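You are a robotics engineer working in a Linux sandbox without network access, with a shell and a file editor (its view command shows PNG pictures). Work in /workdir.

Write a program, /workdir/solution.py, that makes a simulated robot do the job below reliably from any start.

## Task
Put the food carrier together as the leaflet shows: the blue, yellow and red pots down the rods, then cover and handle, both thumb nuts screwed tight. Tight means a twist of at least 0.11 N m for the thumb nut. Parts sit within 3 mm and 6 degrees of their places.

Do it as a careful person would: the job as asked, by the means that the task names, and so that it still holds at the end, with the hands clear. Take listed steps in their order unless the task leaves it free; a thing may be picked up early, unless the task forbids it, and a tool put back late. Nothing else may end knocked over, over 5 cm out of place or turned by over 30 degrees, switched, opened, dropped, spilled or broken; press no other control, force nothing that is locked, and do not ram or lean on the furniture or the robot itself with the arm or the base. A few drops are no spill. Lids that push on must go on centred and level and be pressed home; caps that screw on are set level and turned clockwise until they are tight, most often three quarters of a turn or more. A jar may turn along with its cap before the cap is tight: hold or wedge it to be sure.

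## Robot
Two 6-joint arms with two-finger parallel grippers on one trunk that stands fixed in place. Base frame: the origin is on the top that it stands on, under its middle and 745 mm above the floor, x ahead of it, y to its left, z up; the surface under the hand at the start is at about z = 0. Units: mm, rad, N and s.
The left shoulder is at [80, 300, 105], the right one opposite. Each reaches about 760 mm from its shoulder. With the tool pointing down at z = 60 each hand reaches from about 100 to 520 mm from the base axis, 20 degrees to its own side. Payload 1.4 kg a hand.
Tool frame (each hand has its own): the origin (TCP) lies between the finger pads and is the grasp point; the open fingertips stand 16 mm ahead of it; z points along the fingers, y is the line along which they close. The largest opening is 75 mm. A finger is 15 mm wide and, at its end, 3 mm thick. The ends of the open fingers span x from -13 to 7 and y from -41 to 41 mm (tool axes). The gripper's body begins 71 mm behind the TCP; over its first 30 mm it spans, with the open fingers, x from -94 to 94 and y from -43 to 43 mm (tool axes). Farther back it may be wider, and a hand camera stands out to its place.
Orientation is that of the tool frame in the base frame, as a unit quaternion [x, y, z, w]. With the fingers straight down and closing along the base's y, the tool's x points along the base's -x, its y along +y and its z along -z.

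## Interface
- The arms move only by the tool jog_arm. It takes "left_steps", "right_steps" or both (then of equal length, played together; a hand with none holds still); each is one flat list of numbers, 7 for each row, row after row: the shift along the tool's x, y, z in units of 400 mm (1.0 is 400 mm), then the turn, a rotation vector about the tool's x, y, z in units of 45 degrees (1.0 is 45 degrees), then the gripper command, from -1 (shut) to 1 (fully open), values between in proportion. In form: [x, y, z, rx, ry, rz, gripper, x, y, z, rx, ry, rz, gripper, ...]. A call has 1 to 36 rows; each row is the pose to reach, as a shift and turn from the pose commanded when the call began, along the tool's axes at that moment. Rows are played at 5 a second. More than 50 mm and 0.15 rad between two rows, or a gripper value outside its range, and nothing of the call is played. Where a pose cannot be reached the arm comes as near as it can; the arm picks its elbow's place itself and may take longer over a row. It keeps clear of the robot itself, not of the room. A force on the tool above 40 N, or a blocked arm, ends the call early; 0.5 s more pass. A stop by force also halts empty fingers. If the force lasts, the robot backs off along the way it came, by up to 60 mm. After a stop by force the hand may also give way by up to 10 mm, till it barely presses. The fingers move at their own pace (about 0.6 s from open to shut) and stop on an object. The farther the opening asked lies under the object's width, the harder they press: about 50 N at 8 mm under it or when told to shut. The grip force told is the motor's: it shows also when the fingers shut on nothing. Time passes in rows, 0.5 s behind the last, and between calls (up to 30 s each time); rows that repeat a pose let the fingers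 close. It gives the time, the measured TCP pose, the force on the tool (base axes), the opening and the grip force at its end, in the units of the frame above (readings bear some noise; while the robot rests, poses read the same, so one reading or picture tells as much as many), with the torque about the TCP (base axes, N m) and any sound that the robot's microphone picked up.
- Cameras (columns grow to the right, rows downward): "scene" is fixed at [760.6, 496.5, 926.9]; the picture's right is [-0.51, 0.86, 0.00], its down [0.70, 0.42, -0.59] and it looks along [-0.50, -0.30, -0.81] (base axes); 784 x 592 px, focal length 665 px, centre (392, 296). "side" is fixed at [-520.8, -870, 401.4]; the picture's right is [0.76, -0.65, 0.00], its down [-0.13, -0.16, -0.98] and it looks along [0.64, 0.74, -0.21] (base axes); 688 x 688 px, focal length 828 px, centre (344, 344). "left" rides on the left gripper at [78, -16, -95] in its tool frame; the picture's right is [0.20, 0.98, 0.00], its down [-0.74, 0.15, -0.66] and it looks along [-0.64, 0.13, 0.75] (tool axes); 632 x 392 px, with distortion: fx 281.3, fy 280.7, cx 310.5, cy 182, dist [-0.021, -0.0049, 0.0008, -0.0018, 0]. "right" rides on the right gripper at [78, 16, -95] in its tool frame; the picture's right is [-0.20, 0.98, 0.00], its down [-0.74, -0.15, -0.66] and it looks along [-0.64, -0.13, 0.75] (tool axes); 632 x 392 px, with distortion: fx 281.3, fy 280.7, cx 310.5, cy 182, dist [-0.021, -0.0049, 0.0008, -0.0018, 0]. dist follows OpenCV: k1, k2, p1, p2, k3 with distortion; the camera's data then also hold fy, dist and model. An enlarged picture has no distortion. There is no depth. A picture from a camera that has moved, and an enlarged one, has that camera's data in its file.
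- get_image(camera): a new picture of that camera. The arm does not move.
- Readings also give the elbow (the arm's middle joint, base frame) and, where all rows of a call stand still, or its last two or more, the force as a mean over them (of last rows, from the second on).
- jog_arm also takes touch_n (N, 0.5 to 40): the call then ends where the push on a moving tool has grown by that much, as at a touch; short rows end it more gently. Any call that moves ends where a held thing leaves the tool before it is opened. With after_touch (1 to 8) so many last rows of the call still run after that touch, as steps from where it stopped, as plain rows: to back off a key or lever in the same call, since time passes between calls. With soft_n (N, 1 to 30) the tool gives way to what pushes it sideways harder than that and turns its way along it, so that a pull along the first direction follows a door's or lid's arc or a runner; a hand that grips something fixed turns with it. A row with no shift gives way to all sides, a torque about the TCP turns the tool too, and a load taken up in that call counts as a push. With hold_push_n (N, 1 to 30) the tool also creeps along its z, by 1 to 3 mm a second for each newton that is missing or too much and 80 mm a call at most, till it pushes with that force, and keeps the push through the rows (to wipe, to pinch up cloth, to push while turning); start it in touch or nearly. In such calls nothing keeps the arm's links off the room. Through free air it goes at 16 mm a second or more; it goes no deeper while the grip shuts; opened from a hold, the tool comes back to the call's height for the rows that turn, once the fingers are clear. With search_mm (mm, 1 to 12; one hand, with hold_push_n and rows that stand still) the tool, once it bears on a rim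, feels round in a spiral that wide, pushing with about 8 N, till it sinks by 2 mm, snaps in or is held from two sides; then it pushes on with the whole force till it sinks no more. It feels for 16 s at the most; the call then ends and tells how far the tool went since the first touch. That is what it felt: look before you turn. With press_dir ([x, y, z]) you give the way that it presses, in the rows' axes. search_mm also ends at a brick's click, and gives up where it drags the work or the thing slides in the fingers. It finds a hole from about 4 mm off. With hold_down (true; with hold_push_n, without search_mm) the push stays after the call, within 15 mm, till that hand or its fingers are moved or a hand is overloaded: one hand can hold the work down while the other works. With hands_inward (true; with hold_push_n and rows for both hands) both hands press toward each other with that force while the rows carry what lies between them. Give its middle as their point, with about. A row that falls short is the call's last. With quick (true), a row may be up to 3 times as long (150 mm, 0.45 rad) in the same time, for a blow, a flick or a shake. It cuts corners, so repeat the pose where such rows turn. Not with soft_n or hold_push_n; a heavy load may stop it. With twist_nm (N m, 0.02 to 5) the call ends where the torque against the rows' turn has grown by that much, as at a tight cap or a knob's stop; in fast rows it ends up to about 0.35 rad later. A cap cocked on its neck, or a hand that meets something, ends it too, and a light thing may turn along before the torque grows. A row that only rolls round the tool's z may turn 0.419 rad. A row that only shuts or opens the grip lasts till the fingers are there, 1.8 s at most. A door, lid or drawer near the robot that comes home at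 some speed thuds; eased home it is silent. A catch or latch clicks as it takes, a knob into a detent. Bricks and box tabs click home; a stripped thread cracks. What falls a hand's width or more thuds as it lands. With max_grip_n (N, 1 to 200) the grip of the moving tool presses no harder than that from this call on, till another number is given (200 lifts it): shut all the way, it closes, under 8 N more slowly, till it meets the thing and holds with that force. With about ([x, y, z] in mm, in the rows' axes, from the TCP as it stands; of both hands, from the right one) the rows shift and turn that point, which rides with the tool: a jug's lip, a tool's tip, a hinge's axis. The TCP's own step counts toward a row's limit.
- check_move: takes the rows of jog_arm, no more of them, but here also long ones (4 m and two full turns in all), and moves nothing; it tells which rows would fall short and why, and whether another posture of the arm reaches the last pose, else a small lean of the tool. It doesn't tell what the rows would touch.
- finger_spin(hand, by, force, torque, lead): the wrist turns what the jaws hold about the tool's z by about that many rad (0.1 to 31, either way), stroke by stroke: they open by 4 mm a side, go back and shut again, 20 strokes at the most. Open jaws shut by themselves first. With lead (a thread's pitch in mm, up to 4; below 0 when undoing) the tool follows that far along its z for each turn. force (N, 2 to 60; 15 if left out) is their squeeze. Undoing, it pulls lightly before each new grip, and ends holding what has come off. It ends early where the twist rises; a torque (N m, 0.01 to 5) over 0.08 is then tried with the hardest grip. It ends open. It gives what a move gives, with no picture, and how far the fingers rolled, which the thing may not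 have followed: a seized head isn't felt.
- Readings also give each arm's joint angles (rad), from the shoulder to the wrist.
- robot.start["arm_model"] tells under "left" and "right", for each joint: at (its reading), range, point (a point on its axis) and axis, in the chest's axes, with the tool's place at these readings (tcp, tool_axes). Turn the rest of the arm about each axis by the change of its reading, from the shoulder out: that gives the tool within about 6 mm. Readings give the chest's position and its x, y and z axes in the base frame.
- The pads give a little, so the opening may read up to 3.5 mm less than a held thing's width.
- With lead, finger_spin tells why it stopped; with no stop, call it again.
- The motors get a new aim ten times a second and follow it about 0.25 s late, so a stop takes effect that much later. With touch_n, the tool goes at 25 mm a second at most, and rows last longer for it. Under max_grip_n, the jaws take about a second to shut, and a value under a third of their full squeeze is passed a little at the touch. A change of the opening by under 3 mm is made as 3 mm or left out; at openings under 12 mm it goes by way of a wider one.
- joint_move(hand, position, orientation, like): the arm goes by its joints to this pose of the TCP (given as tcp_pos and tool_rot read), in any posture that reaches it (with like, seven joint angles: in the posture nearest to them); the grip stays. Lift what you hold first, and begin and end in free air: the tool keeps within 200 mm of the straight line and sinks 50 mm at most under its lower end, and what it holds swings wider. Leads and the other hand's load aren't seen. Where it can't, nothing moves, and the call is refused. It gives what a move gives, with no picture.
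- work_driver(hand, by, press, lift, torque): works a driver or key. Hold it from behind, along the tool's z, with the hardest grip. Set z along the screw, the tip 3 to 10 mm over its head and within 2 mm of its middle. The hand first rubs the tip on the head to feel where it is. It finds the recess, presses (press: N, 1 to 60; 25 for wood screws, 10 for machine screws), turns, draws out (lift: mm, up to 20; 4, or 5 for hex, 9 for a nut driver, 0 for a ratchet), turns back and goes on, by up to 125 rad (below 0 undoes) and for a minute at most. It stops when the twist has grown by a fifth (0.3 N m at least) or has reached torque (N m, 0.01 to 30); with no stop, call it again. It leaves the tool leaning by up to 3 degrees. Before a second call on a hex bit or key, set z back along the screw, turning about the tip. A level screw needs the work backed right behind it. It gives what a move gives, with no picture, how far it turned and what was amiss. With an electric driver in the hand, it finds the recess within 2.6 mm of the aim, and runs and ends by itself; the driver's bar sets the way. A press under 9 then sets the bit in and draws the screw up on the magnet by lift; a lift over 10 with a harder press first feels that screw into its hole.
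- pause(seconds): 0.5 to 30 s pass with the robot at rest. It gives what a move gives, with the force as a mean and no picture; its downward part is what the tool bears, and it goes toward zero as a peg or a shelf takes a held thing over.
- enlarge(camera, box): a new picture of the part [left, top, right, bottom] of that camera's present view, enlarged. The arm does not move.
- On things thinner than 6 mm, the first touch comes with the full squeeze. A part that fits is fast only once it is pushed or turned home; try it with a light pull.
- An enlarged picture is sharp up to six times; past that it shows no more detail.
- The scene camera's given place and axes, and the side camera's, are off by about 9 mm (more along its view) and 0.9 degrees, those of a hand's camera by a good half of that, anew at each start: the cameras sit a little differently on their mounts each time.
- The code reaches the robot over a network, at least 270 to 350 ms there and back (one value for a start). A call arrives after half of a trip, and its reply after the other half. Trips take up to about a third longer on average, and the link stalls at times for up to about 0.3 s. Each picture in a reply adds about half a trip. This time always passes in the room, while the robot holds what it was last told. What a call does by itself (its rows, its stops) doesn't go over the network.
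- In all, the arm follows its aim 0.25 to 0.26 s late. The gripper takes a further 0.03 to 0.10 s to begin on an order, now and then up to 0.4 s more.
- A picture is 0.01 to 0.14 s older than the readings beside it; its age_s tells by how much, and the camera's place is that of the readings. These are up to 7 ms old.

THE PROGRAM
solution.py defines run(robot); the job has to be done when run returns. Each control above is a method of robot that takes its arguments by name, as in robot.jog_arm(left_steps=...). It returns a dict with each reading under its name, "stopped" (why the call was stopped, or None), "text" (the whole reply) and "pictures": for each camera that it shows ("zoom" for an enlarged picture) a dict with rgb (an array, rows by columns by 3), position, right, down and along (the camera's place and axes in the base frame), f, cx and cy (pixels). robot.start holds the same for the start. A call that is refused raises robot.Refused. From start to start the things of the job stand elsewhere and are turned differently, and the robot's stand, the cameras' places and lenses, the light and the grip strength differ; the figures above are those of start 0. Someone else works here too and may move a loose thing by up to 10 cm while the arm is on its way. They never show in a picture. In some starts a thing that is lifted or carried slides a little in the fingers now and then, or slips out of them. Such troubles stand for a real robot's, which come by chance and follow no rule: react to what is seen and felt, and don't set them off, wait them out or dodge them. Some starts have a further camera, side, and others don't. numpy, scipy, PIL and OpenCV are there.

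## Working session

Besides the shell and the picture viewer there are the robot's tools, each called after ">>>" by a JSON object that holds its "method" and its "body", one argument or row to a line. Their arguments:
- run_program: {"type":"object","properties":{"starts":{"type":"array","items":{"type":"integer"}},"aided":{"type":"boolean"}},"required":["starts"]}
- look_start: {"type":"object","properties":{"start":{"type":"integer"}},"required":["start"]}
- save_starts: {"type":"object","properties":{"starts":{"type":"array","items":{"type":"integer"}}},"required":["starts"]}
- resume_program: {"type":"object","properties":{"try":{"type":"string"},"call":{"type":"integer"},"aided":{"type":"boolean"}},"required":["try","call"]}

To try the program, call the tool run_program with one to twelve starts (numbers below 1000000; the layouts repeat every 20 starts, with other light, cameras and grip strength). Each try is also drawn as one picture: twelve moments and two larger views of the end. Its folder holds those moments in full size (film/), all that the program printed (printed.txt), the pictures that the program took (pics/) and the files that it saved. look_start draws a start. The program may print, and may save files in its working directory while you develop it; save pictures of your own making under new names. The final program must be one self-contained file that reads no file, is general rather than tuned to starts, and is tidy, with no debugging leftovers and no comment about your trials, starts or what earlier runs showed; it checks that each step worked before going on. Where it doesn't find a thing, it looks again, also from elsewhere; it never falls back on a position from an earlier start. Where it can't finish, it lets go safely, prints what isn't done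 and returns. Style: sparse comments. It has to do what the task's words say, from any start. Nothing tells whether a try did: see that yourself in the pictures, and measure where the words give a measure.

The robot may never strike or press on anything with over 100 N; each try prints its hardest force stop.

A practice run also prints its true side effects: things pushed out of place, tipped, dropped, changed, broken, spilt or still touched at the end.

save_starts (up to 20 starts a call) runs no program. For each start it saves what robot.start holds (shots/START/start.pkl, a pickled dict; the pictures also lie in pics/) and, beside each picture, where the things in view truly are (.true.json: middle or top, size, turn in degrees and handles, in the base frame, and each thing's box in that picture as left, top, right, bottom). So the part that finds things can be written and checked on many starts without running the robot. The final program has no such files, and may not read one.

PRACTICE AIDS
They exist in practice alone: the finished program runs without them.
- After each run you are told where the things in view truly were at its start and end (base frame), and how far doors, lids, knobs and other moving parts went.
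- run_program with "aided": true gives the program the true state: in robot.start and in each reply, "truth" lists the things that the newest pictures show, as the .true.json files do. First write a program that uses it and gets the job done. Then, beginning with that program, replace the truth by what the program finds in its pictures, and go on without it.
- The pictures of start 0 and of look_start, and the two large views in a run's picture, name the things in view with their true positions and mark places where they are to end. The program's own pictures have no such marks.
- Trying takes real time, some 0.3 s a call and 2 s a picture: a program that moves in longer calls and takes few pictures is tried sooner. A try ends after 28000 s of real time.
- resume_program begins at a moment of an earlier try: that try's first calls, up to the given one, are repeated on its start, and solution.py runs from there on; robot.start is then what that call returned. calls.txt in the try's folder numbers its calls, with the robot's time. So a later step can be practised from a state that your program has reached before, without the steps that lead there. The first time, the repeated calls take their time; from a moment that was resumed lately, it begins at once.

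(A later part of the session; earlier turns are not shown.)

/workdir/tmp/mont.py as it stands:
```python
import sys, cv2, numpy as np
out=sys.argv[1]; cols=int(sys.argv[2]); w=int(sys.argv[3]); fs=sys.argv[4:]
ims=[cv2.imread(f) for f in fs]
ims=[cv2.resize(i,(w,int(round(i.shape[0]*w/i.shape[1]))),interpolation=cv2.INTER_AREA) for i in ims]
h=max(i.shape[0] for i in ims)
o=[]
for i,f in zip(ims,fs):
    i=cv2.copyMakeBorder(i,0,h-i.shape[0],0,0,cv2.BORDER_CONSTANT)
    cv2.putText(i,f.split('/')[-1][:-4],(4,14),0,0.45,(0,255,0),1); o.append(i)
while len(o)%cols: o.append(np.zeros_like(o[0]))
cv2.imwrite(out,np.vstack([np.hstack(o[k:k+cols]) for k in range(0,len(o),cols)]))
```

```bash
cd /workdir && cat tmp/hooks.py tmp/exp.py build.sh; grep -v "^ *[0-9]* *move" runs/020_start0/printed.txt | cut -c1-220 | head -120
```

```text
# ======== dev hooks
import pickle, time, traceback
np.set_printoptions(precision=2, suppress=True, linewidth=200)
LOG = []; T0 = time.time(); STATE = {}
def say(*a): print("%5.0f" % STATE.get("t", 0), *a, flush=True)
def desc(T): return "(%.1f %.1f %.1f yaw %.1f tilt %.1f)" % (*T[:3, 3], math.degrees(yaw_of(T)), math.degrees(tilt_of(T)))
def overlay(trace, tag):
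    v = trace.view; im = (255*(v.rgb/255.)**0.75).astype("uint8").copy()
    if len(trace.P):
        for p, m in zip(v.project(at(trace.T, trace.P))[0], trace.match):
            cv2.circle(im, tuple(int(x) for x in np.clip(p, -999, 2000)*16), 18, (0,255,0) if m > .5 else (255,0,255), -1, cv2.LINE_AA, 4)
    n = STATE["n"] = STATE.get("n", -1) + 1
    cv2.putText(im, f"{n} {tag}", (4, 16), 0, 0.55, (255, 255, 0), 1); cv2.imwrite(f"o{n:03d}.jpg", im[:, :, ::-1]); return n
_lock, _sight, _update, _hear, _play, _name = lock, Cell.sight, Belief.update, Arm.hear, Arm.play, name_of
def lock(*a):
    t = _lock(*a); STATE["last"] = t; return t
def sight(self, view, arm, part, slop=None):
    STATE["last"] = None; r = _sight(self, view, arm, part, slop)
    if r is None:
        t = STATE["last"]; say("  miss", part.name, arm.hand if arm else "scene", *(() if t is None else ("#%d q %.2f s %.1f share %.2f" % (overlay(t, "MISS " + part.name), t.quality(), t.surprise, t.share),)))
    return r
def update(self, node, camera, trace):
    before = node.T; C = camera.T; _update(self, node, camera, trace); name = getattr(node, "name", "fingers"); who = camera.parent.hand if camera.parent else "scene"
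    say("  see", name, who, "#%d q %.2f s %.1f sh %.2f" % (overlay(trace, name + " " + who), trace.quality(), trace.surprise, trace.share), "d", drift(trace.T, before)[:3], "%.1f" % math.degrees(gap(trace.T, before)[1]), desc(node.T))
def hear(self, reply):
    _hear(self, reply); STATE["t"] = reply["time_s"]
    if reply["stopped"] or "reach" in reply["text"]: say("!!", reply["stopped"], "| gap", self.opening, "F", reply[self.hand + "_wrist_force"], "M", reply[self.hand + "_torque"], "|", " / ".join(l for l in reply["text"].split("\n") if not l.startswith(("left_", "right_", "chest", "time_s"))))
def play(self, path, free=True, **k):
    q0, r0, c0 = self.q.copy(), self.reading.copy(), inverse(self.hand, self.command); STATE["sent"] = []
    _play(self, path, free, **k)
    LOG.append(dict(hand=self.hand, q0=q0, r0=r0, c0=c0, path=np.array(path), sent=np.array(STATE["sent"]), reading=self.reading.copy(), q=self.q.copy(), free=free, load=self.load and (self.load.name, self.load.local.copy()), F=self.reply[self.hand + "_wrist_force"], M=self.reply[self.hand + "_torque"]))
    if len(LOG) % 10 == 0: pickle.dump(LOG, open("moves.pkl", "wb"))
    if STATE.get("verbose"): say("   move", self.hand, len(path), "err", self.T[:3,3] - self.tool(path[-1])[:3,3], "dq", np.degrees(self.q - path[-1]), "sag", np.degrees(self.sag), "F", np.array(self.reply[self.hand + "_wrist_force"]), self.opening)
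def name_of(trace):
    r = _name(trace)
    if trace.view.f[0] > 900 or trace.view.size[0] < 700:
        if trace.shape is POT:
            eye = at(inv(trace.T), trace.view.T[:3, 3]); wall = np.array(drum(0, 60.3, 16, 25, 72)); c = colour(trace, wall[wall[:, :2] @ unit(eye[:2]) > 48]); say("  colour", r, c/c[0], c[0])
    return r
Cell.sight, Belief.update, Arm.hear, Arm.play = sight, update, hear, play
def snap(cell, arm, tag, points=None):
    v = cell.picture(arm, points)
    if v is not None:
        t = Trace(v, NUT, pose([0, 0, -9000])); say("  snap", tag, overlay(t, tag))

class Counting:
    def __init__(self, robot): self._r = robot; self.start = robot.start; self.Refused = robot.Refused; STATE.setdefault("calls", 0)
    def __getattr__(self, name):
        f = getattr(self._r, name)
        def call(**k):
            STATE["calls"] += 1; r = f(**k); STATE["t"] = r.get("time_s", STATE.get("t", 0)); STATE["reply"] = r
            extra = [l for l in r.get("text", "").split("\n") if "sound" in l or "heard" in l]
            if extra: say("SOUND", extra)
            return r
        return call
SHAPES = dict(POT=POT, COVER=COVER, HANDLE=HANDLE, FRAME=FRAME, NUT=NUT)
class Pk(pickle.Pickler):
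    def persistent_id(self, o):
        if isinstance(o, Counting): return "robot"
        if isinstance(o, Shape): return next((k for k, v in SHAPES.items() if v is o), None)
        if isinstance(o, type) and o.__name__ in ("Cell", "Arm", "Belief", "Node", "Part", "Lens", "Screwer"): return "class " + o.__name__
def checkpoint(cell, tag):
    for a in cell.arms.values():
        for k in ("reply", "pending"):
            if hasattr(a, k): setattr(a, k, {x: y for x, y in getattr(a, k).items() if x != "pictures"})
    with open(f"cp_{tag}.pkl", "wb") as f: Pk(f).dump((cell, STATE["calls"]))
    say("CHECKPOINT", tag, "call", STATE["calls"])
def restore(robot, path):
    class Up(pickle.Unpickler):
        def persistent_load(self, k): return robot if k == "robot" else globals()[k[6:]] if k.startswith("class ") else SHAPES[k]
    cell, STATE["calls"] = Up(open(path, "rb")).load(); return cell

_send, _misfit, _choose, _release, _thread = Arm.send, misfit, choose_grasp, release, thread
def send(self, commands, **k):
    STATE["sent"] = list(commands); return _send(self, commands, **k)
Arm.send = send
def misfit(cell, part):
    r = _misfit(cell, part); say("misfit %.2f" % r[0], r[1]); return r
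def choose_grasp(cell, part, arms, ways):
    t = time.process_time(); r = _choose(cell, part, arms, ways)
    say("GRASP", part.name, len(ways[0]), *((r[0].hand, r[1][:3, 3], "pitch %.0f" % math.degrees(math.acos(-r[1][2, 2]))) if r else ("none",)), "%.1fs" % (time.process_time() - t)); return r
def release(cell, arm, parent, rise):
    say("release", arm.load.name, desc(inv(cell.frame.T) @ arm.load.T if parent else arm.load.T)); _release(cell, arm, parent, rise)
def thread(cell, arm, part):
    _thread(cell, arm, part); say("rests", part.name, desc(part.local), "frame", desc(cell.frame.T))
_turn = Screwer.turn
def sturn(self, heading, step, **k):
    h = self.heading; r = _turn(self, heading, step, **k)
    say("turn", self.arm.hand, "%.0f of %.0f" % (math.degrees(h - self.heading), math.degrees(h - heading)), r, "twist %.3f" % self.twist(), "lag %.1f" % math.degrees(self.heading - heading), "height %.2f" % self.height(), "F", np.array(self.arm.reply[self.arm.hand + "_wrist_force"]), "gap", self.arm.opening, "frame", desc(self.cell.frame.T)); return r
Screwer.turn = sturn
def truth(*names): return [(t["name"], t["centre"], t["yaw"]) for t in STATE["reply"].get("truth", []) if any(n in t["name"] for n in names)]
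def run(robot):
    STATE["verbose"] = True
    robot = Counting(robot)
    cell = restore(robot, "/workdir/runs/013_start0/cp_handle.pkl")
    cell.stack = [cell.frame] + cell.stack
    for p, z in zip(cell.parts, (0, 6, 46, 86, 123.6, 137.4, 147, 147)): p.seat, p.end = z, 0
    ends = share_rods(cell); say({a.hand: e for a, e in ends.items()})
    nuts = sorted(cell.nuts, key=lambda n: -n.T[1, 3]); cell.hands = []
    for (arm, end), nut in zip(ends.items(), nuts):
        nut.end = end
        mount(cell, nut, [arm])
        nut.restart(cell.frame, pose([end * PITCH, 0, nut.local[2, 3]]), spread(0.15, 0.3, 0.003, 0))
        cell.park(cell.other(arm))
        s = Screwer(cell, arm, nut); cell.hands.append(s); s.plan([]); say("swing", math.degrees(s.pitch), np.degrees(s.swing[[0, -1]]))
        s.come(s.swing[0]); s.grip(); s.run_down(1.0); s.leave()
        checkpoint(cell, "nut" + arm.hand)
#!/bin/sh
# build.sh [extra files]: solution.py = src/*.py + extras
cd /workdir; cat src/*.py "$@" > solution.py; python3 -m py_compile solution.py
    0 {'left': 1, 'right': -1}
    0 GRASP second thumb nut 4 left [-6.1   3.52 19.4 ] pitch 40 0.0s
  449   see fingers left #0 q 0.77 s 1.1 sh 1.00 d [-0.25  0.21  0.1 ] 0.2 (416.3 -106.9 102.3 yaw 131.9 tilt 147.2)
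  449   see second thumb nut left #1 q 0.80 s 2.1 sh 1.00 d [-0.15  0.25  3.21] 1.3 (451.8 -148.6 6.6 yaw -10.9 tilt 0.0)
  449 GRASP second thumb nut 4 left [-4.98  4.98 19.4 ] pitch 40 0.0s
  455   see second thumb nut left #2 q 0.81 s 1.8 sh 1.00 d [-0.03  0.91  1.85] 3.9 (452.1 -147.9 7.5 yaw -7.0 tilt 0.0)
  458   see second thumb nut left #3 q 0.81 s 1.7 sh 1.00 d [-0.95  0.08  0.51] 0.6 (452.0 -147.8 7.7 yaw -6.3 tilt 0.0)
  460   see second thumb nut left #4 q 0.81 s 2.7 sh 1.00 d [-1.11 -0.59  0.09] 0.7 (451.9 -147.9 7.5 yaw -7.0 tilt 0.0)
  468   see second thumb nut left #5 q 0.74 s 3.0 sh 0.82 d [-2.41 -1.62 -2.82] 13.9 (449.0 -149.9 27.6 yaw -5.6 tilt 14.5)
  482   see second thumb nut left #6 q 0.75 s 4.2 sh 0.70 d [1.68 2.52 3.37] 13.6 (348.9 133.9 173.7 yaw -36.6 tilt 13.2)
  482   see handle left #7 q 0.71 s 2.1 sh 0.74 d [ 1.32 -0.35 -0.14] 0.2 (389.1 74.5 137.4 yaw -53.3 tilt 0.1)
  482   see cover left #8 q 0.73 s 2.4 sh 0.59 d [-0.31 -1.01 -0.45] 0.4 (389.5 75.9 123.5 yaw 126.7 tilt 0.3)
  482   see frame left #9 q 0.76 s 1.1 sh 0.13 d [ 0.02 -0.08 -0.01] 0.3 (389.5 75.3 -0.0 yaw 126.8 tilt 0.3)
  482   miss second thumb nut scene #10 q 0.00 s 0.0 share 0.00
  482   see handle scene #11 q 0.75 s 1.2 sh 0.93 d [1.57 1.82 3.44] 0.1 (389.1 74.6 137.5 yaw -53.3 tilt 0.1)
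  482   see cover scene #12 q 0.82 s 1.1 sh 0.60 d [-0.   -0.19 -0.17] 0.3 (389.6 75.7 123.5 yaw 126.7 tilt 0.3)
  482   see frame scene #13 q 0.76 s 0.3 sh 0.35 d [-0.01 -0.02 -0.01] 0.1 (389.5 75.2 -0.0 yaw 126.8 tilt 0.2)
  482   see second thumb nut right #14 q 0.79 s 1.5 sh 0.68 d [ 0.19 -2.1  -0.71] 2.6 (348.4 132.6 173.7 yaw -33.9 tilt 13.2)
  482   see handle right #15 q 0.77 s 1.9 sh 0.95 d [-0.32  0.22  0.34] 0.4 (389.1 74.6 137.4 yaw -53.2 tilt 0.1)
  482   see cover right #16 q 0.73 s 0.5 sh 0.49 d [ 0.05  0.25 -0.17] 0.1 (389.6 75.7 123.5 yaw 126.7 tilt 0.2)
  482   see frame right #17 q 0.74 s 1.1 sh 0.19 d [ 0.07 -0.28  0.28] 0.2 (389.5 75.2 -0.0 yaw 126.8 tilt 0.2)
  488   see second thumb nut left #18 q 0.74 s 0.9 sh 0.68 d [0.04 0.38 0.16] 1.6 (348.7 132.7 165.7 yaw -39.8 tilt 0.4)
  488   see handle left #19 q 0.67 s 1.2 sh 0.55 d [ 0.09 -0.84  0.32] 0.0 (389.1 74.6 137.5 yaw -53.2 tilt 0.1)
  488   see cover left #20 q 0.71 s 1.5 sh 0.52 d [ 0.02 -0.86 -0.34] 0.2 (389.6 75.7 123.5 yaw 126.7 tilt 0.2)
  488   see frame left #21 q 0.75 s 0.6 sh 0.16 d [-0.01  0.08  0.13] 0.1 (389.4 75.2 -0.1 yaw 126.8 tilt 0.2)
  488   miss second thumb nut scene #22 q 0.00 s 0.0 share 0.00
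  488   see handle scene #23 q 0.76 s 1.3 sh 0.85 d [1.63 1.94 3.66] 0.1 (389.1 74.6 137.5 yaw -53.2 tilt 0.1)
  488   see cover scene #24 q 0.81 s 0.8 sh 0.56 d [ 0.02 -0.01  0.03] 0.2 (389.6 75.7 123.5 yaw 126.7 tilt 0.2)
  488   see frame scene #25 q 0.76 s 0.3 sh 0.34 d [-0.25 -0.26 -0.6 ] 0.0 (389.4 75.2 -0.0 yaw 126.8 tilt 0.2)
  488   see second thumb nut right #26 q 0.73 s 1.4 sh 0.70 d [ 0.19 -0.45 -0.33] 0.4 (348.9 132.5 165.2 yaw -39.7 tilt 0.5)
  488   see handle right #27 q 0.77 s 1.3 sh 0.95 d [-0.07 -0.29  0.26] 0.2 (389.1 74.6 137.4 yaw -53.2 tilt 0.1)
  488   see cover right #28 q 0.72 s 0.6 sh 0.48 d [ 0.14  0.2  -0.12] 0.1 (389.6 75.7 123.5 yaw 126.7 tilt 0.2)
  488   see frame right #29 q 0.74 s 0.9 sh 0.21 d [-0.11 -0.31  0.52] 0.2 (389.4 75.2 -0.0 yaw 126.8 tilt 0.2)
  488 misfit 3.10 [12.19]
  493   see second thumb nut left #30 q 0.73 s 0.4 sh 0.68 d [0.   0.16 0.08] 0.5 (347.3 132.8 158.9 yaw -38.7 tilt 0.3)
  493   see handle left #31 q 0.69 s 0.7 sh 0.54 d [-0.09  0.2   0.09] 0.2 (389.1 74.6 137.5 yaw -53.2 tilt 0.0)
  493   see cover left #32 q 0.68 s 2.1 sh 0.47 d [-0.04 -0.89 -0.53] 0.2 (389.5 75.7 123.4 yaw 126.7 tilt 0.2)
  493   see frame left #33 q 0.76 s 0.8 sh 0.16 d [-0.05 -0.07 -0.01] 0.1 (389.4 75.2 -0.0 yaw 126.8 tilt 0.2)
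  493   miss second thumb nut scene #34 q 0.00 s 0.0 share 0.00
  493   see handle scene #35 q 0.76 s 1.4 sh 0.83 d [1.71 2.07 3.88] 0.1 (389.1 74.6 137.5 yaw -53.2 tilt 0.0)
  493   see cover scene #36 q 0.82 s 0.7 sh 0.56 d [-0.03 -0.07 -0.09] 0.2 (389.5 75.7 123.5 yaw 126.7 tilt 0.2)
  493   see frame scene #37 q 0.76 s 0.3 sh 0.34 d [-0.29 -0.33 -0.75] 0.0 (389.4 75.2 -0.0 yaw 126.8 tilt 0.2)
  493   see second thumb nut right #38 q 0.73 s 0.7 sh 0.68 d [ 0.08 -0.06 -0.14] 0.2 (347.5 132.7 158.9 yaw -38.8 tilt 0.3)
  493   see handle right #39 q 0.77 s 1.2 sh 0.95 d [-0.08 -0.34  0.24] 0.2 (389.1 74.6 137.5 yaw -53.2 tilt 0.0)
  493   see cover right #40 q 0.73 s 0.5 sh 0.48 d [ 0.06  0.05 -0.01] 0.1 (389.5 75.7 123.5 yaw 126.7 tilt 0.2)
  493   see frame right #41 q 0.77 s 1.1 sh 0.21 d [-0.22 -0.39  0.75] 0.1 (389.4 75.3 -0.0 yaw 126.8 tilt 0.2)
  493 misfit 1.65 [5.9]
  496   see second thumb nut left #42 q 0.78 s 0.5 sh 0.68 d [-0.    0.24  0.1 ] 0.2 (347.2 132.2 157.1 yaw -38.6 tilt 0.1)
  496   see handle left #43 q 0.69 s 0.7 sh 0.54 d [-0.06 -0.13 -0.03] 0.1 (389.1 74.6 137.5 yaw -53.2 tilt 0.0)
  496   see cover left #44 q 0.69 s 1.7 sh 0.46 d [ 0.06 -0.92 -0.4 ] 0.1 (389.5 75.7 123.4 yaw 126.7 tilt 0.2)
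  496   see frame left #45 q 0.78 s 0.6 sh 0.17 d [-0.08  0.1   0.16] 0.1 (389.3 75.3 -0.0 yaw 126.8 tilt 0.2)
  496   miss second thumb nut scene #46 q 0.00 s 0.0 share 0.00
  496   see handle scene #47 q 0.76 s 1.4 sh 0.82 d [1.7  2.06 3.86] 0.1 (389.0 74.6 137.5 yaw -53.2 tilt 0.0)
  496   see cover scene #48 q 0.81 s 0.7 sh 0.55 d [-0.04 -0.08 -0.12] 0.1 (389.5 75.7 123.5 yaw 126.7 tilt 0.2)
  496   see frame scene #49 q 0.77 s 0.3 sh 0.34 d [-0.28 -0.31 -0.72] 0.0 (389.3 75.3 -0.0 yaw 126.8 tilt 0.2)
  496   see second thumb nut right #50 q 0.74 s 0.5 sh 0.68 d [ 0.01  0.1  -0.07] 0.4 (347.3 132.3 157.1 yaw -38.1 tilt 0.0)
  496   see handle right #51 q 0.75 s 1.0 sh 0.95 d [-0.12 -0.32  0.24] 0.2 (389.1 74.6 137.5 yaw -53.2 tilt 0.0)
  496   see cover right #52 q 0.73 s 0.4 sh 0.48 d [ 0.09  0.14 -0.07] 0.0 (389.5 75.7 123.5 yaw 126.7 tilt 0.2)
  496   see frame right #53 q 0.70 s 0.9 sh 0.19 d [-0.19 -0.37  0.67] 0.1 (389.3 75.3 0.0 yaw 126.8 tilt 0.2)
  496 misfit 1.52 [4.05]
  499   see second thumb nut left #54 q 0.72 s 0.3 sh 0.68 d [-0.02  0.16  0.05] 0.3 (347.4 132.7 155.6 yaw -38.4 tilt 0.2)
  499   see handle left #55 q 0.68 s 0.6 sh 0.53 d [ 0.1  -0.06 -0.07] 0.1 (389.1 74.6 137.5 yaw -53.2 tilt 0.0)
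  499   see cover left #56 q 0.66 s 1.1 sh 0.47 d [ 0.16 -0.6  -0.29] 0.2 (389.5 75.7 123.4 yaw 126.7 tilt 0.2)
  499   see frame left #57 q 0.72 s 0.8 sh 0.16 d [-0.06  0.1   0.14] 0.2 (389.3 75.3 0.0 yaw 126.8 tilt 0.2)
  499   miss second thumb nut scene #58 q 0.00 s 0.0 share 0.00
  499   see handle scene #59 q 0.76 s 1.4 sh 0.82 d [1.67 2.02 3.78] 0.1 (389.0 74.6 137.5 yaw -53.2 tilt 0.0)
  499   see cover scene #60 q 0.81 s 0.6 sh 0.55 d [-0.08 -0.12 -0.2 ] 0.1 (389.5 75.7 123.5 yaw 126.7 tilt 0.2)
  499   see frame scene #61 q 0.76 s 0.3 sh 0.34 d [-0.29 -0.33 -0.76] 0.0 (389.3 75.3 0.0 yaw 126.8 tilt 0.2)
  499   see second thumb nut right #62 q 0.74 s 1.0 sh 0.70 d [ 0.07  0.04 -0.23] 0.2 (347.4 132.6 155.6 yaw -38.6 tilt 0.2)
  499   see handle right #63 q 0.77 s 1.3 sh 0.95 d [-0.1  -0.39  0.17] 0.2 (389.0 74.6 137.5 yaw -53.2 tilt 0.0)
  499   see cover right #64 q 0.73 s 0.5 sh 0.48 d [ 0.09  0.07 -0.12] 0.1 (389.5 75.7 123.5 yaw 126.7 tilt 0.2)
  499   see frame right #65 q 0.71 s 2.0 sh 0.19 d [ 0.18 -0.03 -0.25] 0.2 (389.3 75.3 -0.0 yaw 126.8 tilt 0.2)
  499 misfit 1.55 [2.61]
  503   see second thumb nut left #66 q 0.72 s 0.4 sh 0.68 d [-0.03  0.22  0.08] 0.0 (346.2 132.6 155.8 yaw -38.4 tilt 0.4)
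  503   see handle left #67 q 0.66 s 0.2 sh 0.55 d [ 0.05 -0.1  -0.02] 0.0 (389.0 74.6 137.5 yaw -53.2 tilt 0.0)
  503   see cover left #68 q 0.66 s 1.6 sh 0.48 d [ 0.08 -0.71 -0.38] 0.2 (389.5 75.7 123.4 yaw 126.7 tilt 0.2)
  503   see frame left #69 q 0.69 s 0.8 sh 0.16 d [-0.1   0.31  0.34] 0.2 (389.3 75.3 -0.0 yaw 126.8 tilt 0.2)
  503   miss second thumb nut scene #70 q 0.00 s 0.0 share 0.00
  503   see handle scene #71 q 0.76 s 1.4 sh 0.82 d [1.67 2.01 3.8 ] 0.1 (389.0 74.6 137.5 yaw -53.2 tilt 0.0)
  503   see cover scene #72 q 0.81 s 0.6 sh 0.56 d [-0.11 -0.17 -0.29] 0.1 (389.5 75.7 123.4 yaw 126.7 tilt 0.2)
  503   see frame scene #73 q 0.77 s 0.3 sh 0.34 d [-0.27 -0.3  -0.7 ] 0.0 (389.3 75.3 -0.0 yaw 126.8 tilt 0.2)
  503   see second thumb nut right #74 q 0.76 s 0.4 sh 0.67 d [-0.04  0.03  0.  ] 0.2 (346.2 132.6 155.8 yaw -38.5 tilt 0.3)
  503   see handle right #75 q 0.77 s 1.1 sh 0.95 d [-0.21 -0.26  0.3 ] 0.2 (389.0 74.6 137.5 yaw -53.2 tilt 0.0)
  503   see cover right #76 q 0.71 s 1.0 sh 0.48 d [-0.06  0.1   0.07] 0.1 (389.5 75.7 123.4 yaw 126.7 tilt 0.2)
  503   see frame right #77 q 0.75 s 0.7 sh 0.19 d [-0.07 -0.22  0.32] 0.1 (389.3 75.3 -0.0 yaw 126.8 tilt 0.2)
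  503 misfit 0.35 [2.76]
  507   see second thumb nut left #78 q 0.74 s 0.6 sh 0.68 d [-0.1   0.36  0.07] 0.2 (345.8 131.9 150.6 yaw -38.4 tilt 0.5)
  507   see handle left #79 q 0.70 s 1.4 sh 0.53 d [-0.18  1.23  0.44] 0.2 (389.1 75.0 137.6 yaw -53.3 tilt 0.1)
  507   see cover left #80 q 0.65 s 1.7 sh 0.47 d [ 0.1  -0.81 -0.44] 0.2 (389.5 76.0 123.5 yaw 126.7 tilt 0.1)
  507   see frame left #81 q 0.72 s 0.5 sh 0.11 d [-0.09 -0.02  0.01] 0.1 (389.2 75.3 0.0 yaw 126.8 tilt 0.1)
  507   miss second thumb nut scene #82 q 0.00 s 0.0 share 0.00
  507   see handle scene #83 q 0.76 s 1.6 sh 0.82 d [1.83 1.99 4.23] 0.1 (389.0 74.7 137.6 yaw -53.3 tilt 0.1)
  507   see cover scene #84 q 0.82 s 0.8 sh 0.55 d [-0.17 -0.35 -0.55] 0.1 (389.5 75.8 123.5 yaw 126.7 tilt 0.1)
  507   see frame scene #85 q 0.77 s 0.8 sh 0.34 d [-0.24 -0.32 -1.01] 0.1 (389.3 75.2 0.1 yaw 126.8 tilt 0.2)
  507   see second thumb nut right #86 q 0.73 s 0.5 sh 0.67 d [-0.04  0.17 -0.14] 0.2 (345.8 131.9 150.7 yaw -38.6 tilt 0.5)
  507   see handle right #87 q 0.76 s 1.3 sh 0.95 d [-0.26 -0.39  0.1 ] 0.2 (389.0 74.6 137.4 yaw -53.2 tilt 0.0)
  507   see cover right #88 q 0.72 s 0.9 sh 0.48 d [-0.05  0.14 -0.02] 0.1 (389.4 75.7 123.4 yaw 126.7 tilt 0.2)
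  507   see frame right #89 q 0.72 s 0.6 sh 0.15 d [-0.09 -0.23  0.38] 0.1 (389.3 75.2 -0.0 yaw 126.8 tilt 0.2)
  507 misfit 0.67 [-2.35]
  512 release second thumb nut (72.9 0.1 147.2 yaw -164.9 tilt 0.2)
  515   see second thumb nut left #90 q 0.79 s 0.5 sh 1.00 d [0.51 1.09 0.24] 1.2 (345.7 134.2 147.5 yaw -38.1 tilt 1.2)
  515   see handle left #91 q 0.74 s 1.0 sh 0.55 d [ 0.03 -0.72 -0.54] 0.3 (389.0 74.2 137.2 yaw -53.0 tilt 0.2)
  515   see cover left #92 q 0.74 s 0.7 sh 0.54 d [ 0.14 -0.47 -0.29] 0.1 (389.4 75.2 123.1 yaw 126.9 tilt 0.1)
  515   see frame left #93 q 0.69 s 0.6 sh 0.06 d [ 0.04 -0.1  -0.13] 0.1 (389.1 74.6 -0.4 yaw 126.9 tilt 0.1)
  515   miss second thumb nut scene #94 q 0.00 s 0.0 share 0.09
  515   see handle scene #95 q 0.75 s 1.5 sh 0.85 d [1.52 2.37 3.93] 0.1 (388.8 74.4 137.2 yaw -53.1 tilt 0.2)
  515   see cover scene #96 q 0.82 s 0.8 sh 0.55 d [ 0.02 -0.1  -0.3 ] 0.1 (389.3 75.5 123.2 yaw 126.8 tilt 0.1)
  515   see frame scene #97 q 0.77 s 1.0 sh 0.34 d [-0.03 -0.03 -0.62] 0.1 (389.2 75.1 -0.2 yaw 126.8 tilt 0.2)
  515   see second thumb nut right #98 q 0.76 s 1.6 sh 1.00 d [ 0.26 -1.28 -0.57] 1.1 (346.0 133.1 147.1 yaw -38.9 tilt 0.4)
  515   see handle right #99 q 0.75 s 1.0 sh 0.93 d [-0.04 -0.27  0.49] 0.1 (389.0 74.5 137.4 yaw -53.1 tilt 0.0)
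  515   see cover right #100 q 0.73 s 0.9 sh 0.48 d [0.07 0.06 0.1 ] 0.1 (389.5 75.7 123.4 yaw 126.8 tilt 0.2)
  515   see frame right #101 q 0.76 s 1.3 sh 0.14 d [-0.36 -0.77  1.18] 0.2 (389.3 75.2 -0.0 yaw 126.8 tilt 0.2)
  515 rests second thumb nut (72.2 -0.5 147.1 yaw -165.5 tilt 0.2) frame (389.3 75.2 -0.0 yaw 126.8 tilt 0.2)
  523 swing 25.0 [  44.62 -105.38]
  534   see second thumb nut left #102 q 0.77 s 1.4 sh 1.00 d [-0.15  0.52  0.02] 0.3 (345.8 132.5 147.1 yaw 126.8 tilt 0.1)
  534   see handle left #103 q 0.73 s 1.2 sh 0.72 d [-0.51 -0.3   0.33] 0.2 (389.0 74.5 137.5 yaw -53.2 tilt 0.1)
  534   see cover left #104 q 0.76 s 1.7 sh 0.34 d [ 0.53  0.29 -0.24] 0.2 (389.5 75.7 123.5 yaw 126.8 tilt 0.2)
  537   see second thumb nut left #105 q 0.77 s 1.5 sh 1.00 d [-0.28  0.23 -0.14] 0.3 (345.8 132.6 147.1 yaw 126.8 tilt 0.1)
  537   see handle left #106 q 0.71 s 1.4 sh 0.69 d [-0.54 -0.12  0.31] 0.2 (389.0 74.5 137.5 yaw -53.2 tilt 0.1)
  537   see cover left #107 q 0.73 s 1.7 sh 0.40 d [ 0.47  0.18 -0.08] 0.1 (389.5 75.7 123.5 yaw 126.8 tilt 0.2)
```

```bash
cd /workdir && grep -v "^ *[0-9]* *move" runs/020_start0/printed.txt | cut -c1-260 | sed -n '121,200p'; ls runs/020_start0 | grep -v "^o[0-9]"
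```

```text
  561 turn left 150 of 150 True twist 0.053 lag 0.2 height 5.20 F [-4.1  1.2  0.5] gap 23.4 frame (389.3 75.1 0.0 yaw 126.8 tilt 0.2)
  570   see second thumb nut left #108 q 0.79 s 1.1 sh 1.00 d [-0.45  0.44  0.1 ] 0.3 (345.6 133.0 146.6 yaw 126.9 tilt 0.3)
  570   see handle left #109 q 0.72 s 2.2 sh 0.63 d [-1.19  0.97  0.01] 0.3 (388.1 75.9 137.5 yaw -53.4 tilt 0.3)
  570   see cover left #110 q 0.76 s 5.0 sh 0.40 d [ 0.76 -1.19 -0.06] 0.3 (389.0 75.5 123.6 yaw 126.6 tilt 0.2)
  574 !! stopped in row 3 (left hand): the torque grew by the amount asked; the commanded pose is now the measured one | gap 24.8 F [-0.7, -0.4, -0.5] M [0.09, -0.03, 0.02] | left joints allow a turn about the tool's z of: [3.491, -0.698] / stopped in row 3 (l
  574 turn left 9 of 150 False twist 0.020 lag 141.5 height 5.47 F [-0.7 -0.4 -0.5] gap 24.8 frame (389.0 74.9 0.1 yaw 126.7 tilt 0.2)
  578 CHECKPOINT nutleft call 336
  578 GRASP first thumb nut 4 right [-5.64  5.64 18.97] pitch 45 0.2s
  587   see fingers right #111 q 0.80 s 3.0 sh 1.00 d [-1.26  0.47  1.1 ] 0.2 (402.1 -220.3 86.6 yaw 162.5 tilt 163.4)
  587   see first thumb nut right #112 q 0.81 s 1.0 sh 1.00 d [-0.89  0.28 -0.26] 2.1 (450.9 -229.5 5.2 yaw -13.4 tilt 0.0)
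  587 GRASP first thumb nut 4 right [-5.64 -5.64 18.97] pitch 45 0.2s
  594   see first thumb nut right #113 q 0.79 s 2.4 sh 1.00 d [-1.12 -0.87  1.12] 12.5 (450.7 -229.3 5.5 yaw -0.8 tilt 0.0)
  597   see first thumb nut right #114 q 0.78 s 2.1 sh 1.00 d [-0.21 -1.3  -0.2 ] 4.0 (450.6 -229.7 5.2 yaw -4.7 tilt 0.0)
  600   see first thumb nut right #115 q 0.78 s 1.2 sh 1.00 d [-0.72  0.05  0.12] 0.8 (450.6 -229.6 5.3 yaw -3.9 tilt 0.0)
  607   see first thumb nut right #116 q 0.76 s 2.7 sh 0.79 d [-4.73  0.05 -1.22] 7.5 (444.1 -229.4 30.7 yaw -4.4 tilt 8.4)
  610 SOUND ['heard: thud']
  610 !! stopped in row 10 (right hand): the held thing left the tool; the commanded pose is now the measured one | gap 0.0 F [-3.3, -0.1, -0.9] M [-0.03, -0.06, -0.08] | right joints allow a turn about the tool's z of: [2.967, -1.047] / heard: thud / stopped 
first thumb nut: the right arm was stopped in row 10 (right hand): the held thing left the tool; the commanded pose is now the measured one
first thumb nut: cannot find the first thumb nut
first thumb nut: cannot find the first thumb nut
first thumb nut: cannot find the first thumb nut
first thumb nut: cannot find the first thumb nut
first thumb nut: cannot find the first thumb nut
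Traceback (most recent call last):
  File "solution.py", line 1695, in run
    mount(cell, nut, [arm])
    ~~~~~^^^^^^^^^^^^^^^^^^
  File "solution.py", line 1449, in mount
    raise Trouble(f"the {part.name} is not in its place")
<run_path>.Trouble: the first thumb nut is not in its place
calls.txt
cp_nutleft.pkl
film
film.png
moves.pkl
pics
printed.txt
solution.py
```

View /workdir/runs/020_start0/film.png

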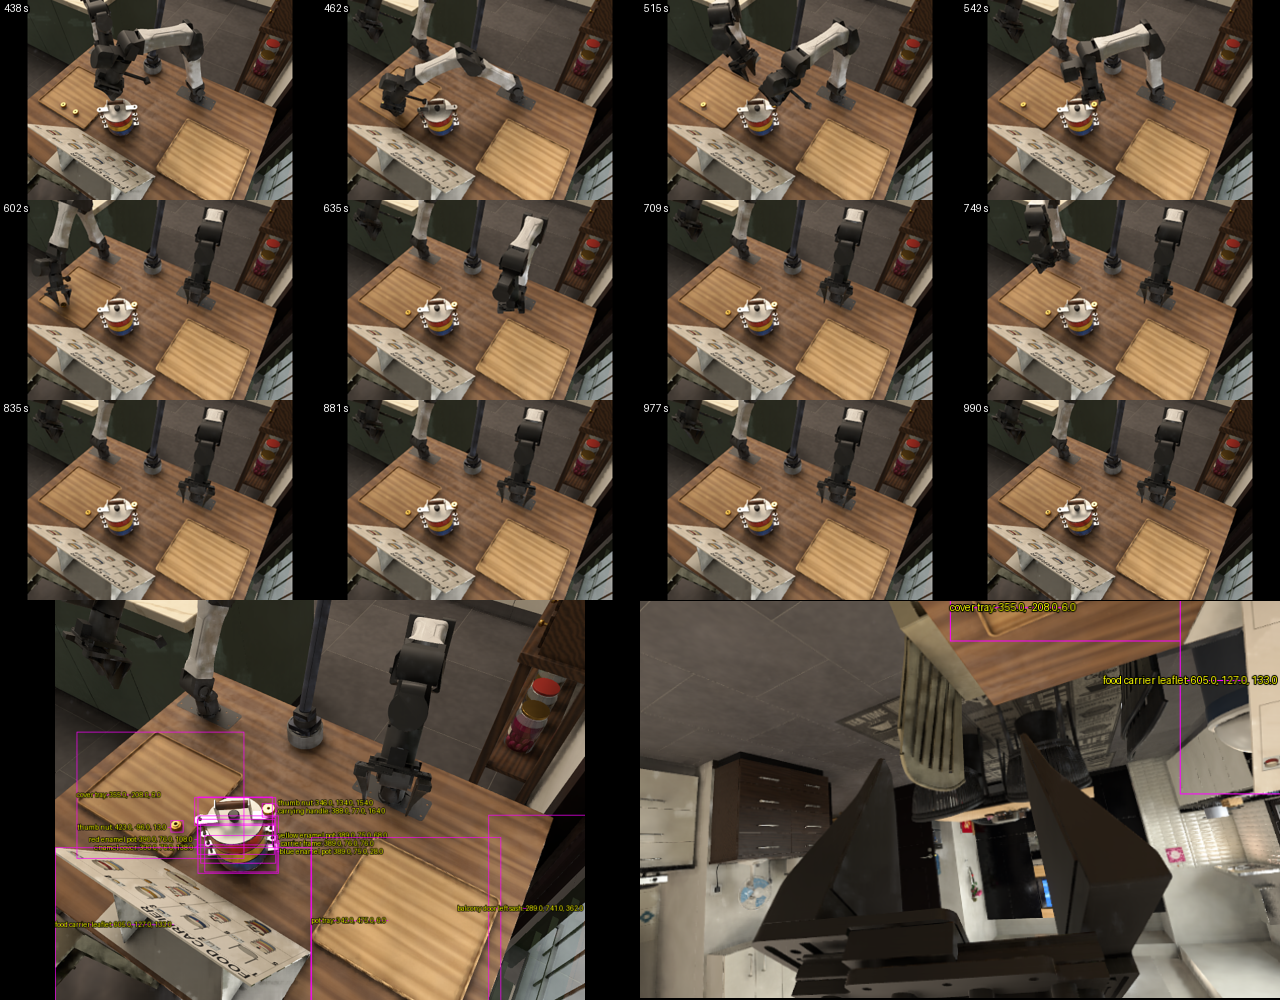

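```bash
cd /workdir && grep -A12 "^  600" runs/020_start0/printed.txt | cut -c1-400 | head -20; ls runs/020_start0/pics | tail -50 | head -30; ls runs/020_start0/film
```

```text
  600    move right 7 err [1.39 0.49 1.83] dq [-0.01 -0.14 -0.04 -0.32 -0.16  0.19] sag [-0.39  0.27 -0.42  0.11  0.1  -0.28] F [-2.  -0.1 -0.1] 43.6
  600   see first thumb nut right #115 q 0.78 s 1.2 sh 1.00 d [-0.72  0.05  0.12] 0.8 (450.6 -229.6 5.3 yaw -3.9 tilt 0.0)
  602    move right 3 err [ 0.55  0.42 -0.6 ] dq [ 0.08  0.06  0.23 -0.59  0.07  0.11] sag [-0.43  0.24 -0.54  0.41  0.07 -0.34] F [ 1.3 -0.4  1. ] 43.6
  607    move right 7 err [-1.13 -0.14 -3.97] dq [-0.03  0.62 -0.07  0.27 -0.02 -0.  ] sag [-0.43 -0.07 -0.5   0.27  0.07 -0.34] F [ 1.3 -0.3 -2.1] 24.8
  607   see first thumb nut right #116 q 0.76 s 2.7 sh 0.79 d [-4.73  0.05 -1.22] 7.5 (444.1 -229.4 30.7 yaw -4.4 tilt 8.4)
  610 SOUND ['heard: thud']
  610 !! stopped in row 10 (right hand): the held thing left the tool; the commanded pose is now the measured one | gap 0.0 F [-3.3, -0.1, -0.9] M [-0.03, -0.06, -0.08] | right joints allow a turn about the tool's z of: [2.967, -1.047] / heard: thud / stopped in row 10 (right hand): the held thing left the tool; the commanded pose is now the measured one
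first thumb nut: the right arm was stopped in row 10 (right hand): the held thing left the tool; the commanded pose is now the measured one
  616    move left 2 err [-0.44  0.38 -1.57] dq [-0.2   0.06  0.21  0.06 -0.5  -0.25] sag [ 0.03  0.11 -0.24 -0.11  0.28  0.31] F [0.3 0.  1.5] 45.5
  622    move right 22 err [ 0.54 -0.97  3.54] dq [-0.12  0.21 -0.84  0.25  0.08 -0.13] sag [-0.37 -0.17 -0.08  0.14  0.03 -0.27] F [-0.4  0.   0.5] 10.9
  627    move left 12 err [-0.19 -1.97  0.66] dq [-0.03  0.01 -0.01 -0.12  0.56 -0.42] sag [ 0.04  0.1  -0.23 -0.05 -0.    0.52] F [2.4 0.7 2.8] 45.5
  632    move left 12 err [-2.33  0.84  1.76] dq [ 0.41 -0.19 -0.39  0.55  0.11  0.12] sag [-0.16  0.2  -0.04 -0.33 -0.06  0.46] F [0.1 0.3 1.1] 45.5
  635    move left 9 err [-0.49 -0.14 -1.13] dq [0.02 0.11 0.18 0.02 0.06 0.03] sag [-0.17  0.14 -0.13 -0.33 -0.09  0.45] F [-1.8 -0.7 -1.4] 45.5
  638    move left 9 err [-1.1   0.22 -0.94] dq [ 0.04 -0.09  0.15  0.16 -0.12 -0.03] sag [-0.19  0.19 -0.2  -0.41 -0.03  0.46] F [0.5 0.4 0.9] 45.5
478_zoom.json
478_zoom.png
481_zoom.json
481_zoom.png
484_zoom.json
484_zoom.png
487_zoom.json
487_zoom.png
491_zoom.json
491_zoom.png
498_zoom.json
498_zoom.png
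499_zoom.json
499_zoom.png
501_zoom.json
501_zoom.png
504_zoom.json
504_zoom.png
507_zoom.json
507_zoom.png
508_zoom.json
508_zoom.png
512_zoom.json
512_zoom.png
515_zoom.json
515_zoom.png
518_zoom.json
518_zoom.png
521_zoom.json
521_zoom.png
00_438s.png
01_462s.png
02_515s.png
03_542s.png
04_602s.png
05_635s.png
06_709s.png
07_749s.png
08_835s.png
09_881s.png
10_977s.png
11_990s.png
```

```bash
cd /workdir && python3 - <<'E'
import glob, json, cv2, numpy as np
fs = sorted(glob.glob('runs/020_start0/pics/*_zoom.png'))
for f in fs[-75:]:
    j = json.load(open(f[:-4]+'.json'))
    print(f[-12:], np.round(j['position']), round(j['f']), end=' | ')
E
```

```text
336_zoom.png [761. 496. 927.] 3363 | 337_zoom.png [308. -98. 281.] 604 | 339_zoom.png [327. 259. 199.] 436 | 340_zoom.png [761. 496. 927.] 3363 | 341_zoom.png [308. -97. 282.] 600 | 343_zoom.png [328. 259. 198.] 432 | 344_zoom.png [761. 496. 927.] 3363 | 345_zoom.png [308. -97. 282.] 600 | 347_zoom.png [326. 259. 198.] 432 | 348_zoom.png [761. 496. 927.] 3363 | 349_zoom.png [308. -97. 282.] 600 | 351_zoom.png [324. 259. 192.] 439 | 352_zoom.png [761. 496. 927.] 3363 | 353_zoom.png [308. -97. 282.] 600 | 358_zoom.png [324. 259. 214.] 475 | 359_zoom.png [761. 496. 927.] 3363 | 360_zoom.png [308. -97. 282.] 600 | 365_zoom.png [281.  38. 246.] 438 | 367_zoom.png [275.  44. 227.] 447 | 378_zoom.png [276.  43. 219.] 425 | 386_zoom.png [ 304. -185.  158.] 520 | 387_zoom.png [ 304. -185.  158.] 1532 | 390_zoom.png [ 295. -307.   80.] 1463 | 392_zoom.png [ 334. -322.   57.] 1373 | 394_zoom.png [ 342. -302.   39.] 1267 | 399_zoom.png [ 341. -303.   65.] 980 | 406_zoom.png [761. 496. 927.] 665 | 407_zoom.png [761. 496. 927.] 3976 | 409_zoom.png [143. 258. 237.] 260 | 410_zoom.png [143. 258. 237.] 1660 | 414_zoom.png [172. 279.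 249.] 260 | 417_zoom.png [ 283. -365.  298.] 260 | 420_zoom.png [145. 210. 236.] 260 | 423_zoom.png [226. 391. 247.] 260 | 427_zoom.png [ 191. -132.  278.] 260 | 428_zoom.png [ 191. -132.  278.] 1674 | 431_zoom.png [ 249. -252.  294.] 260 | 438_zoom.png [761. 496. 927.] 665 | 439_zoom.png [761. 496. 927.] 3976 | 441_zoom.png [340. 290. 277.] 260 | 445_zoom.png [278. 285. 268.] 260 | 448_zoom.png [ 145. -224.  243.] 260 | 451_zoom.png [150. 401. 230.] 260 | 454_zoom.png [193. 429. 237.] 260 | 458_zoom.png [ 313. -246.  278.] 260 | 461_zoom.png [ 311. -250.  286.] 260 | 468_zoom.png [761. 496. 927.] 665 | 469_zoom.png [761. 496. 927.] 3976 | 471_zoom.png [133. 153. 251.] 260 | 474_zoom.png [185. 347. 262.] 260 | 478_zoom.png [ 314. -370.  277.] 260 | 481_zoom.png [135. 234. 216.] 260 | 484_zoom.png [204. 442. 259.] 260 | 487_zoom.png [ 273. -217.  259.] 260 | 491_zoom.png [ 171. -384.  272.] 260 | 498_zoom.png [761. 496. 927.] 665 | 499_zoom.png [761. 496. 927.] 3976 | 501_zoom.png [171. 191. 265.] 260 | 504_zoom.png [224. 255. 269.] 260 | 507_zoom.png [184. -90. 289.] 260 | 508_zoom.png [184. -90. 289.] 1640 | 512_zoom.png [117. 346. 233.] 260 | 515_zoom.png [160. 485. 237.] 260 | 518_zoom.png [ 178. -198.  220.] 260 | 521_zoom.png [ 226. -267.  258.] 260 | 528_zoom.png [761. 496. 927.] 665 | 529_zoom.png [761. 496. 927.] 3976 | 532_zoom.png [135. 207. 280.] 260 | 535_zoom.png [156. 406. 256.] 260 | 538_zoom.png [ 215. -326.  280.] 260 | 541_zoom.png [107. 364. 225.] 260 | 542_zoom.png [107. 364. 225.] 1578 | 545_zoom.png [241. 388. 208.] 260 | 548_zoom.png [ 209. -198.  239.] 260 | 552_zoom.png [ 240. -258.  277.] 260 | 
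```

```bash
cd /workdir && rm -f tmp/a.png; P=runs/020_start0/pics; python3 tmp/mont.py tmp/a.png 3 480 $P/407_zoom.png $P/428_zoom.png $P/508_zoom.png $P/394_zoom.png $P/399_zoom.png $P/387_zoom.png
```

```text
(no output)
```

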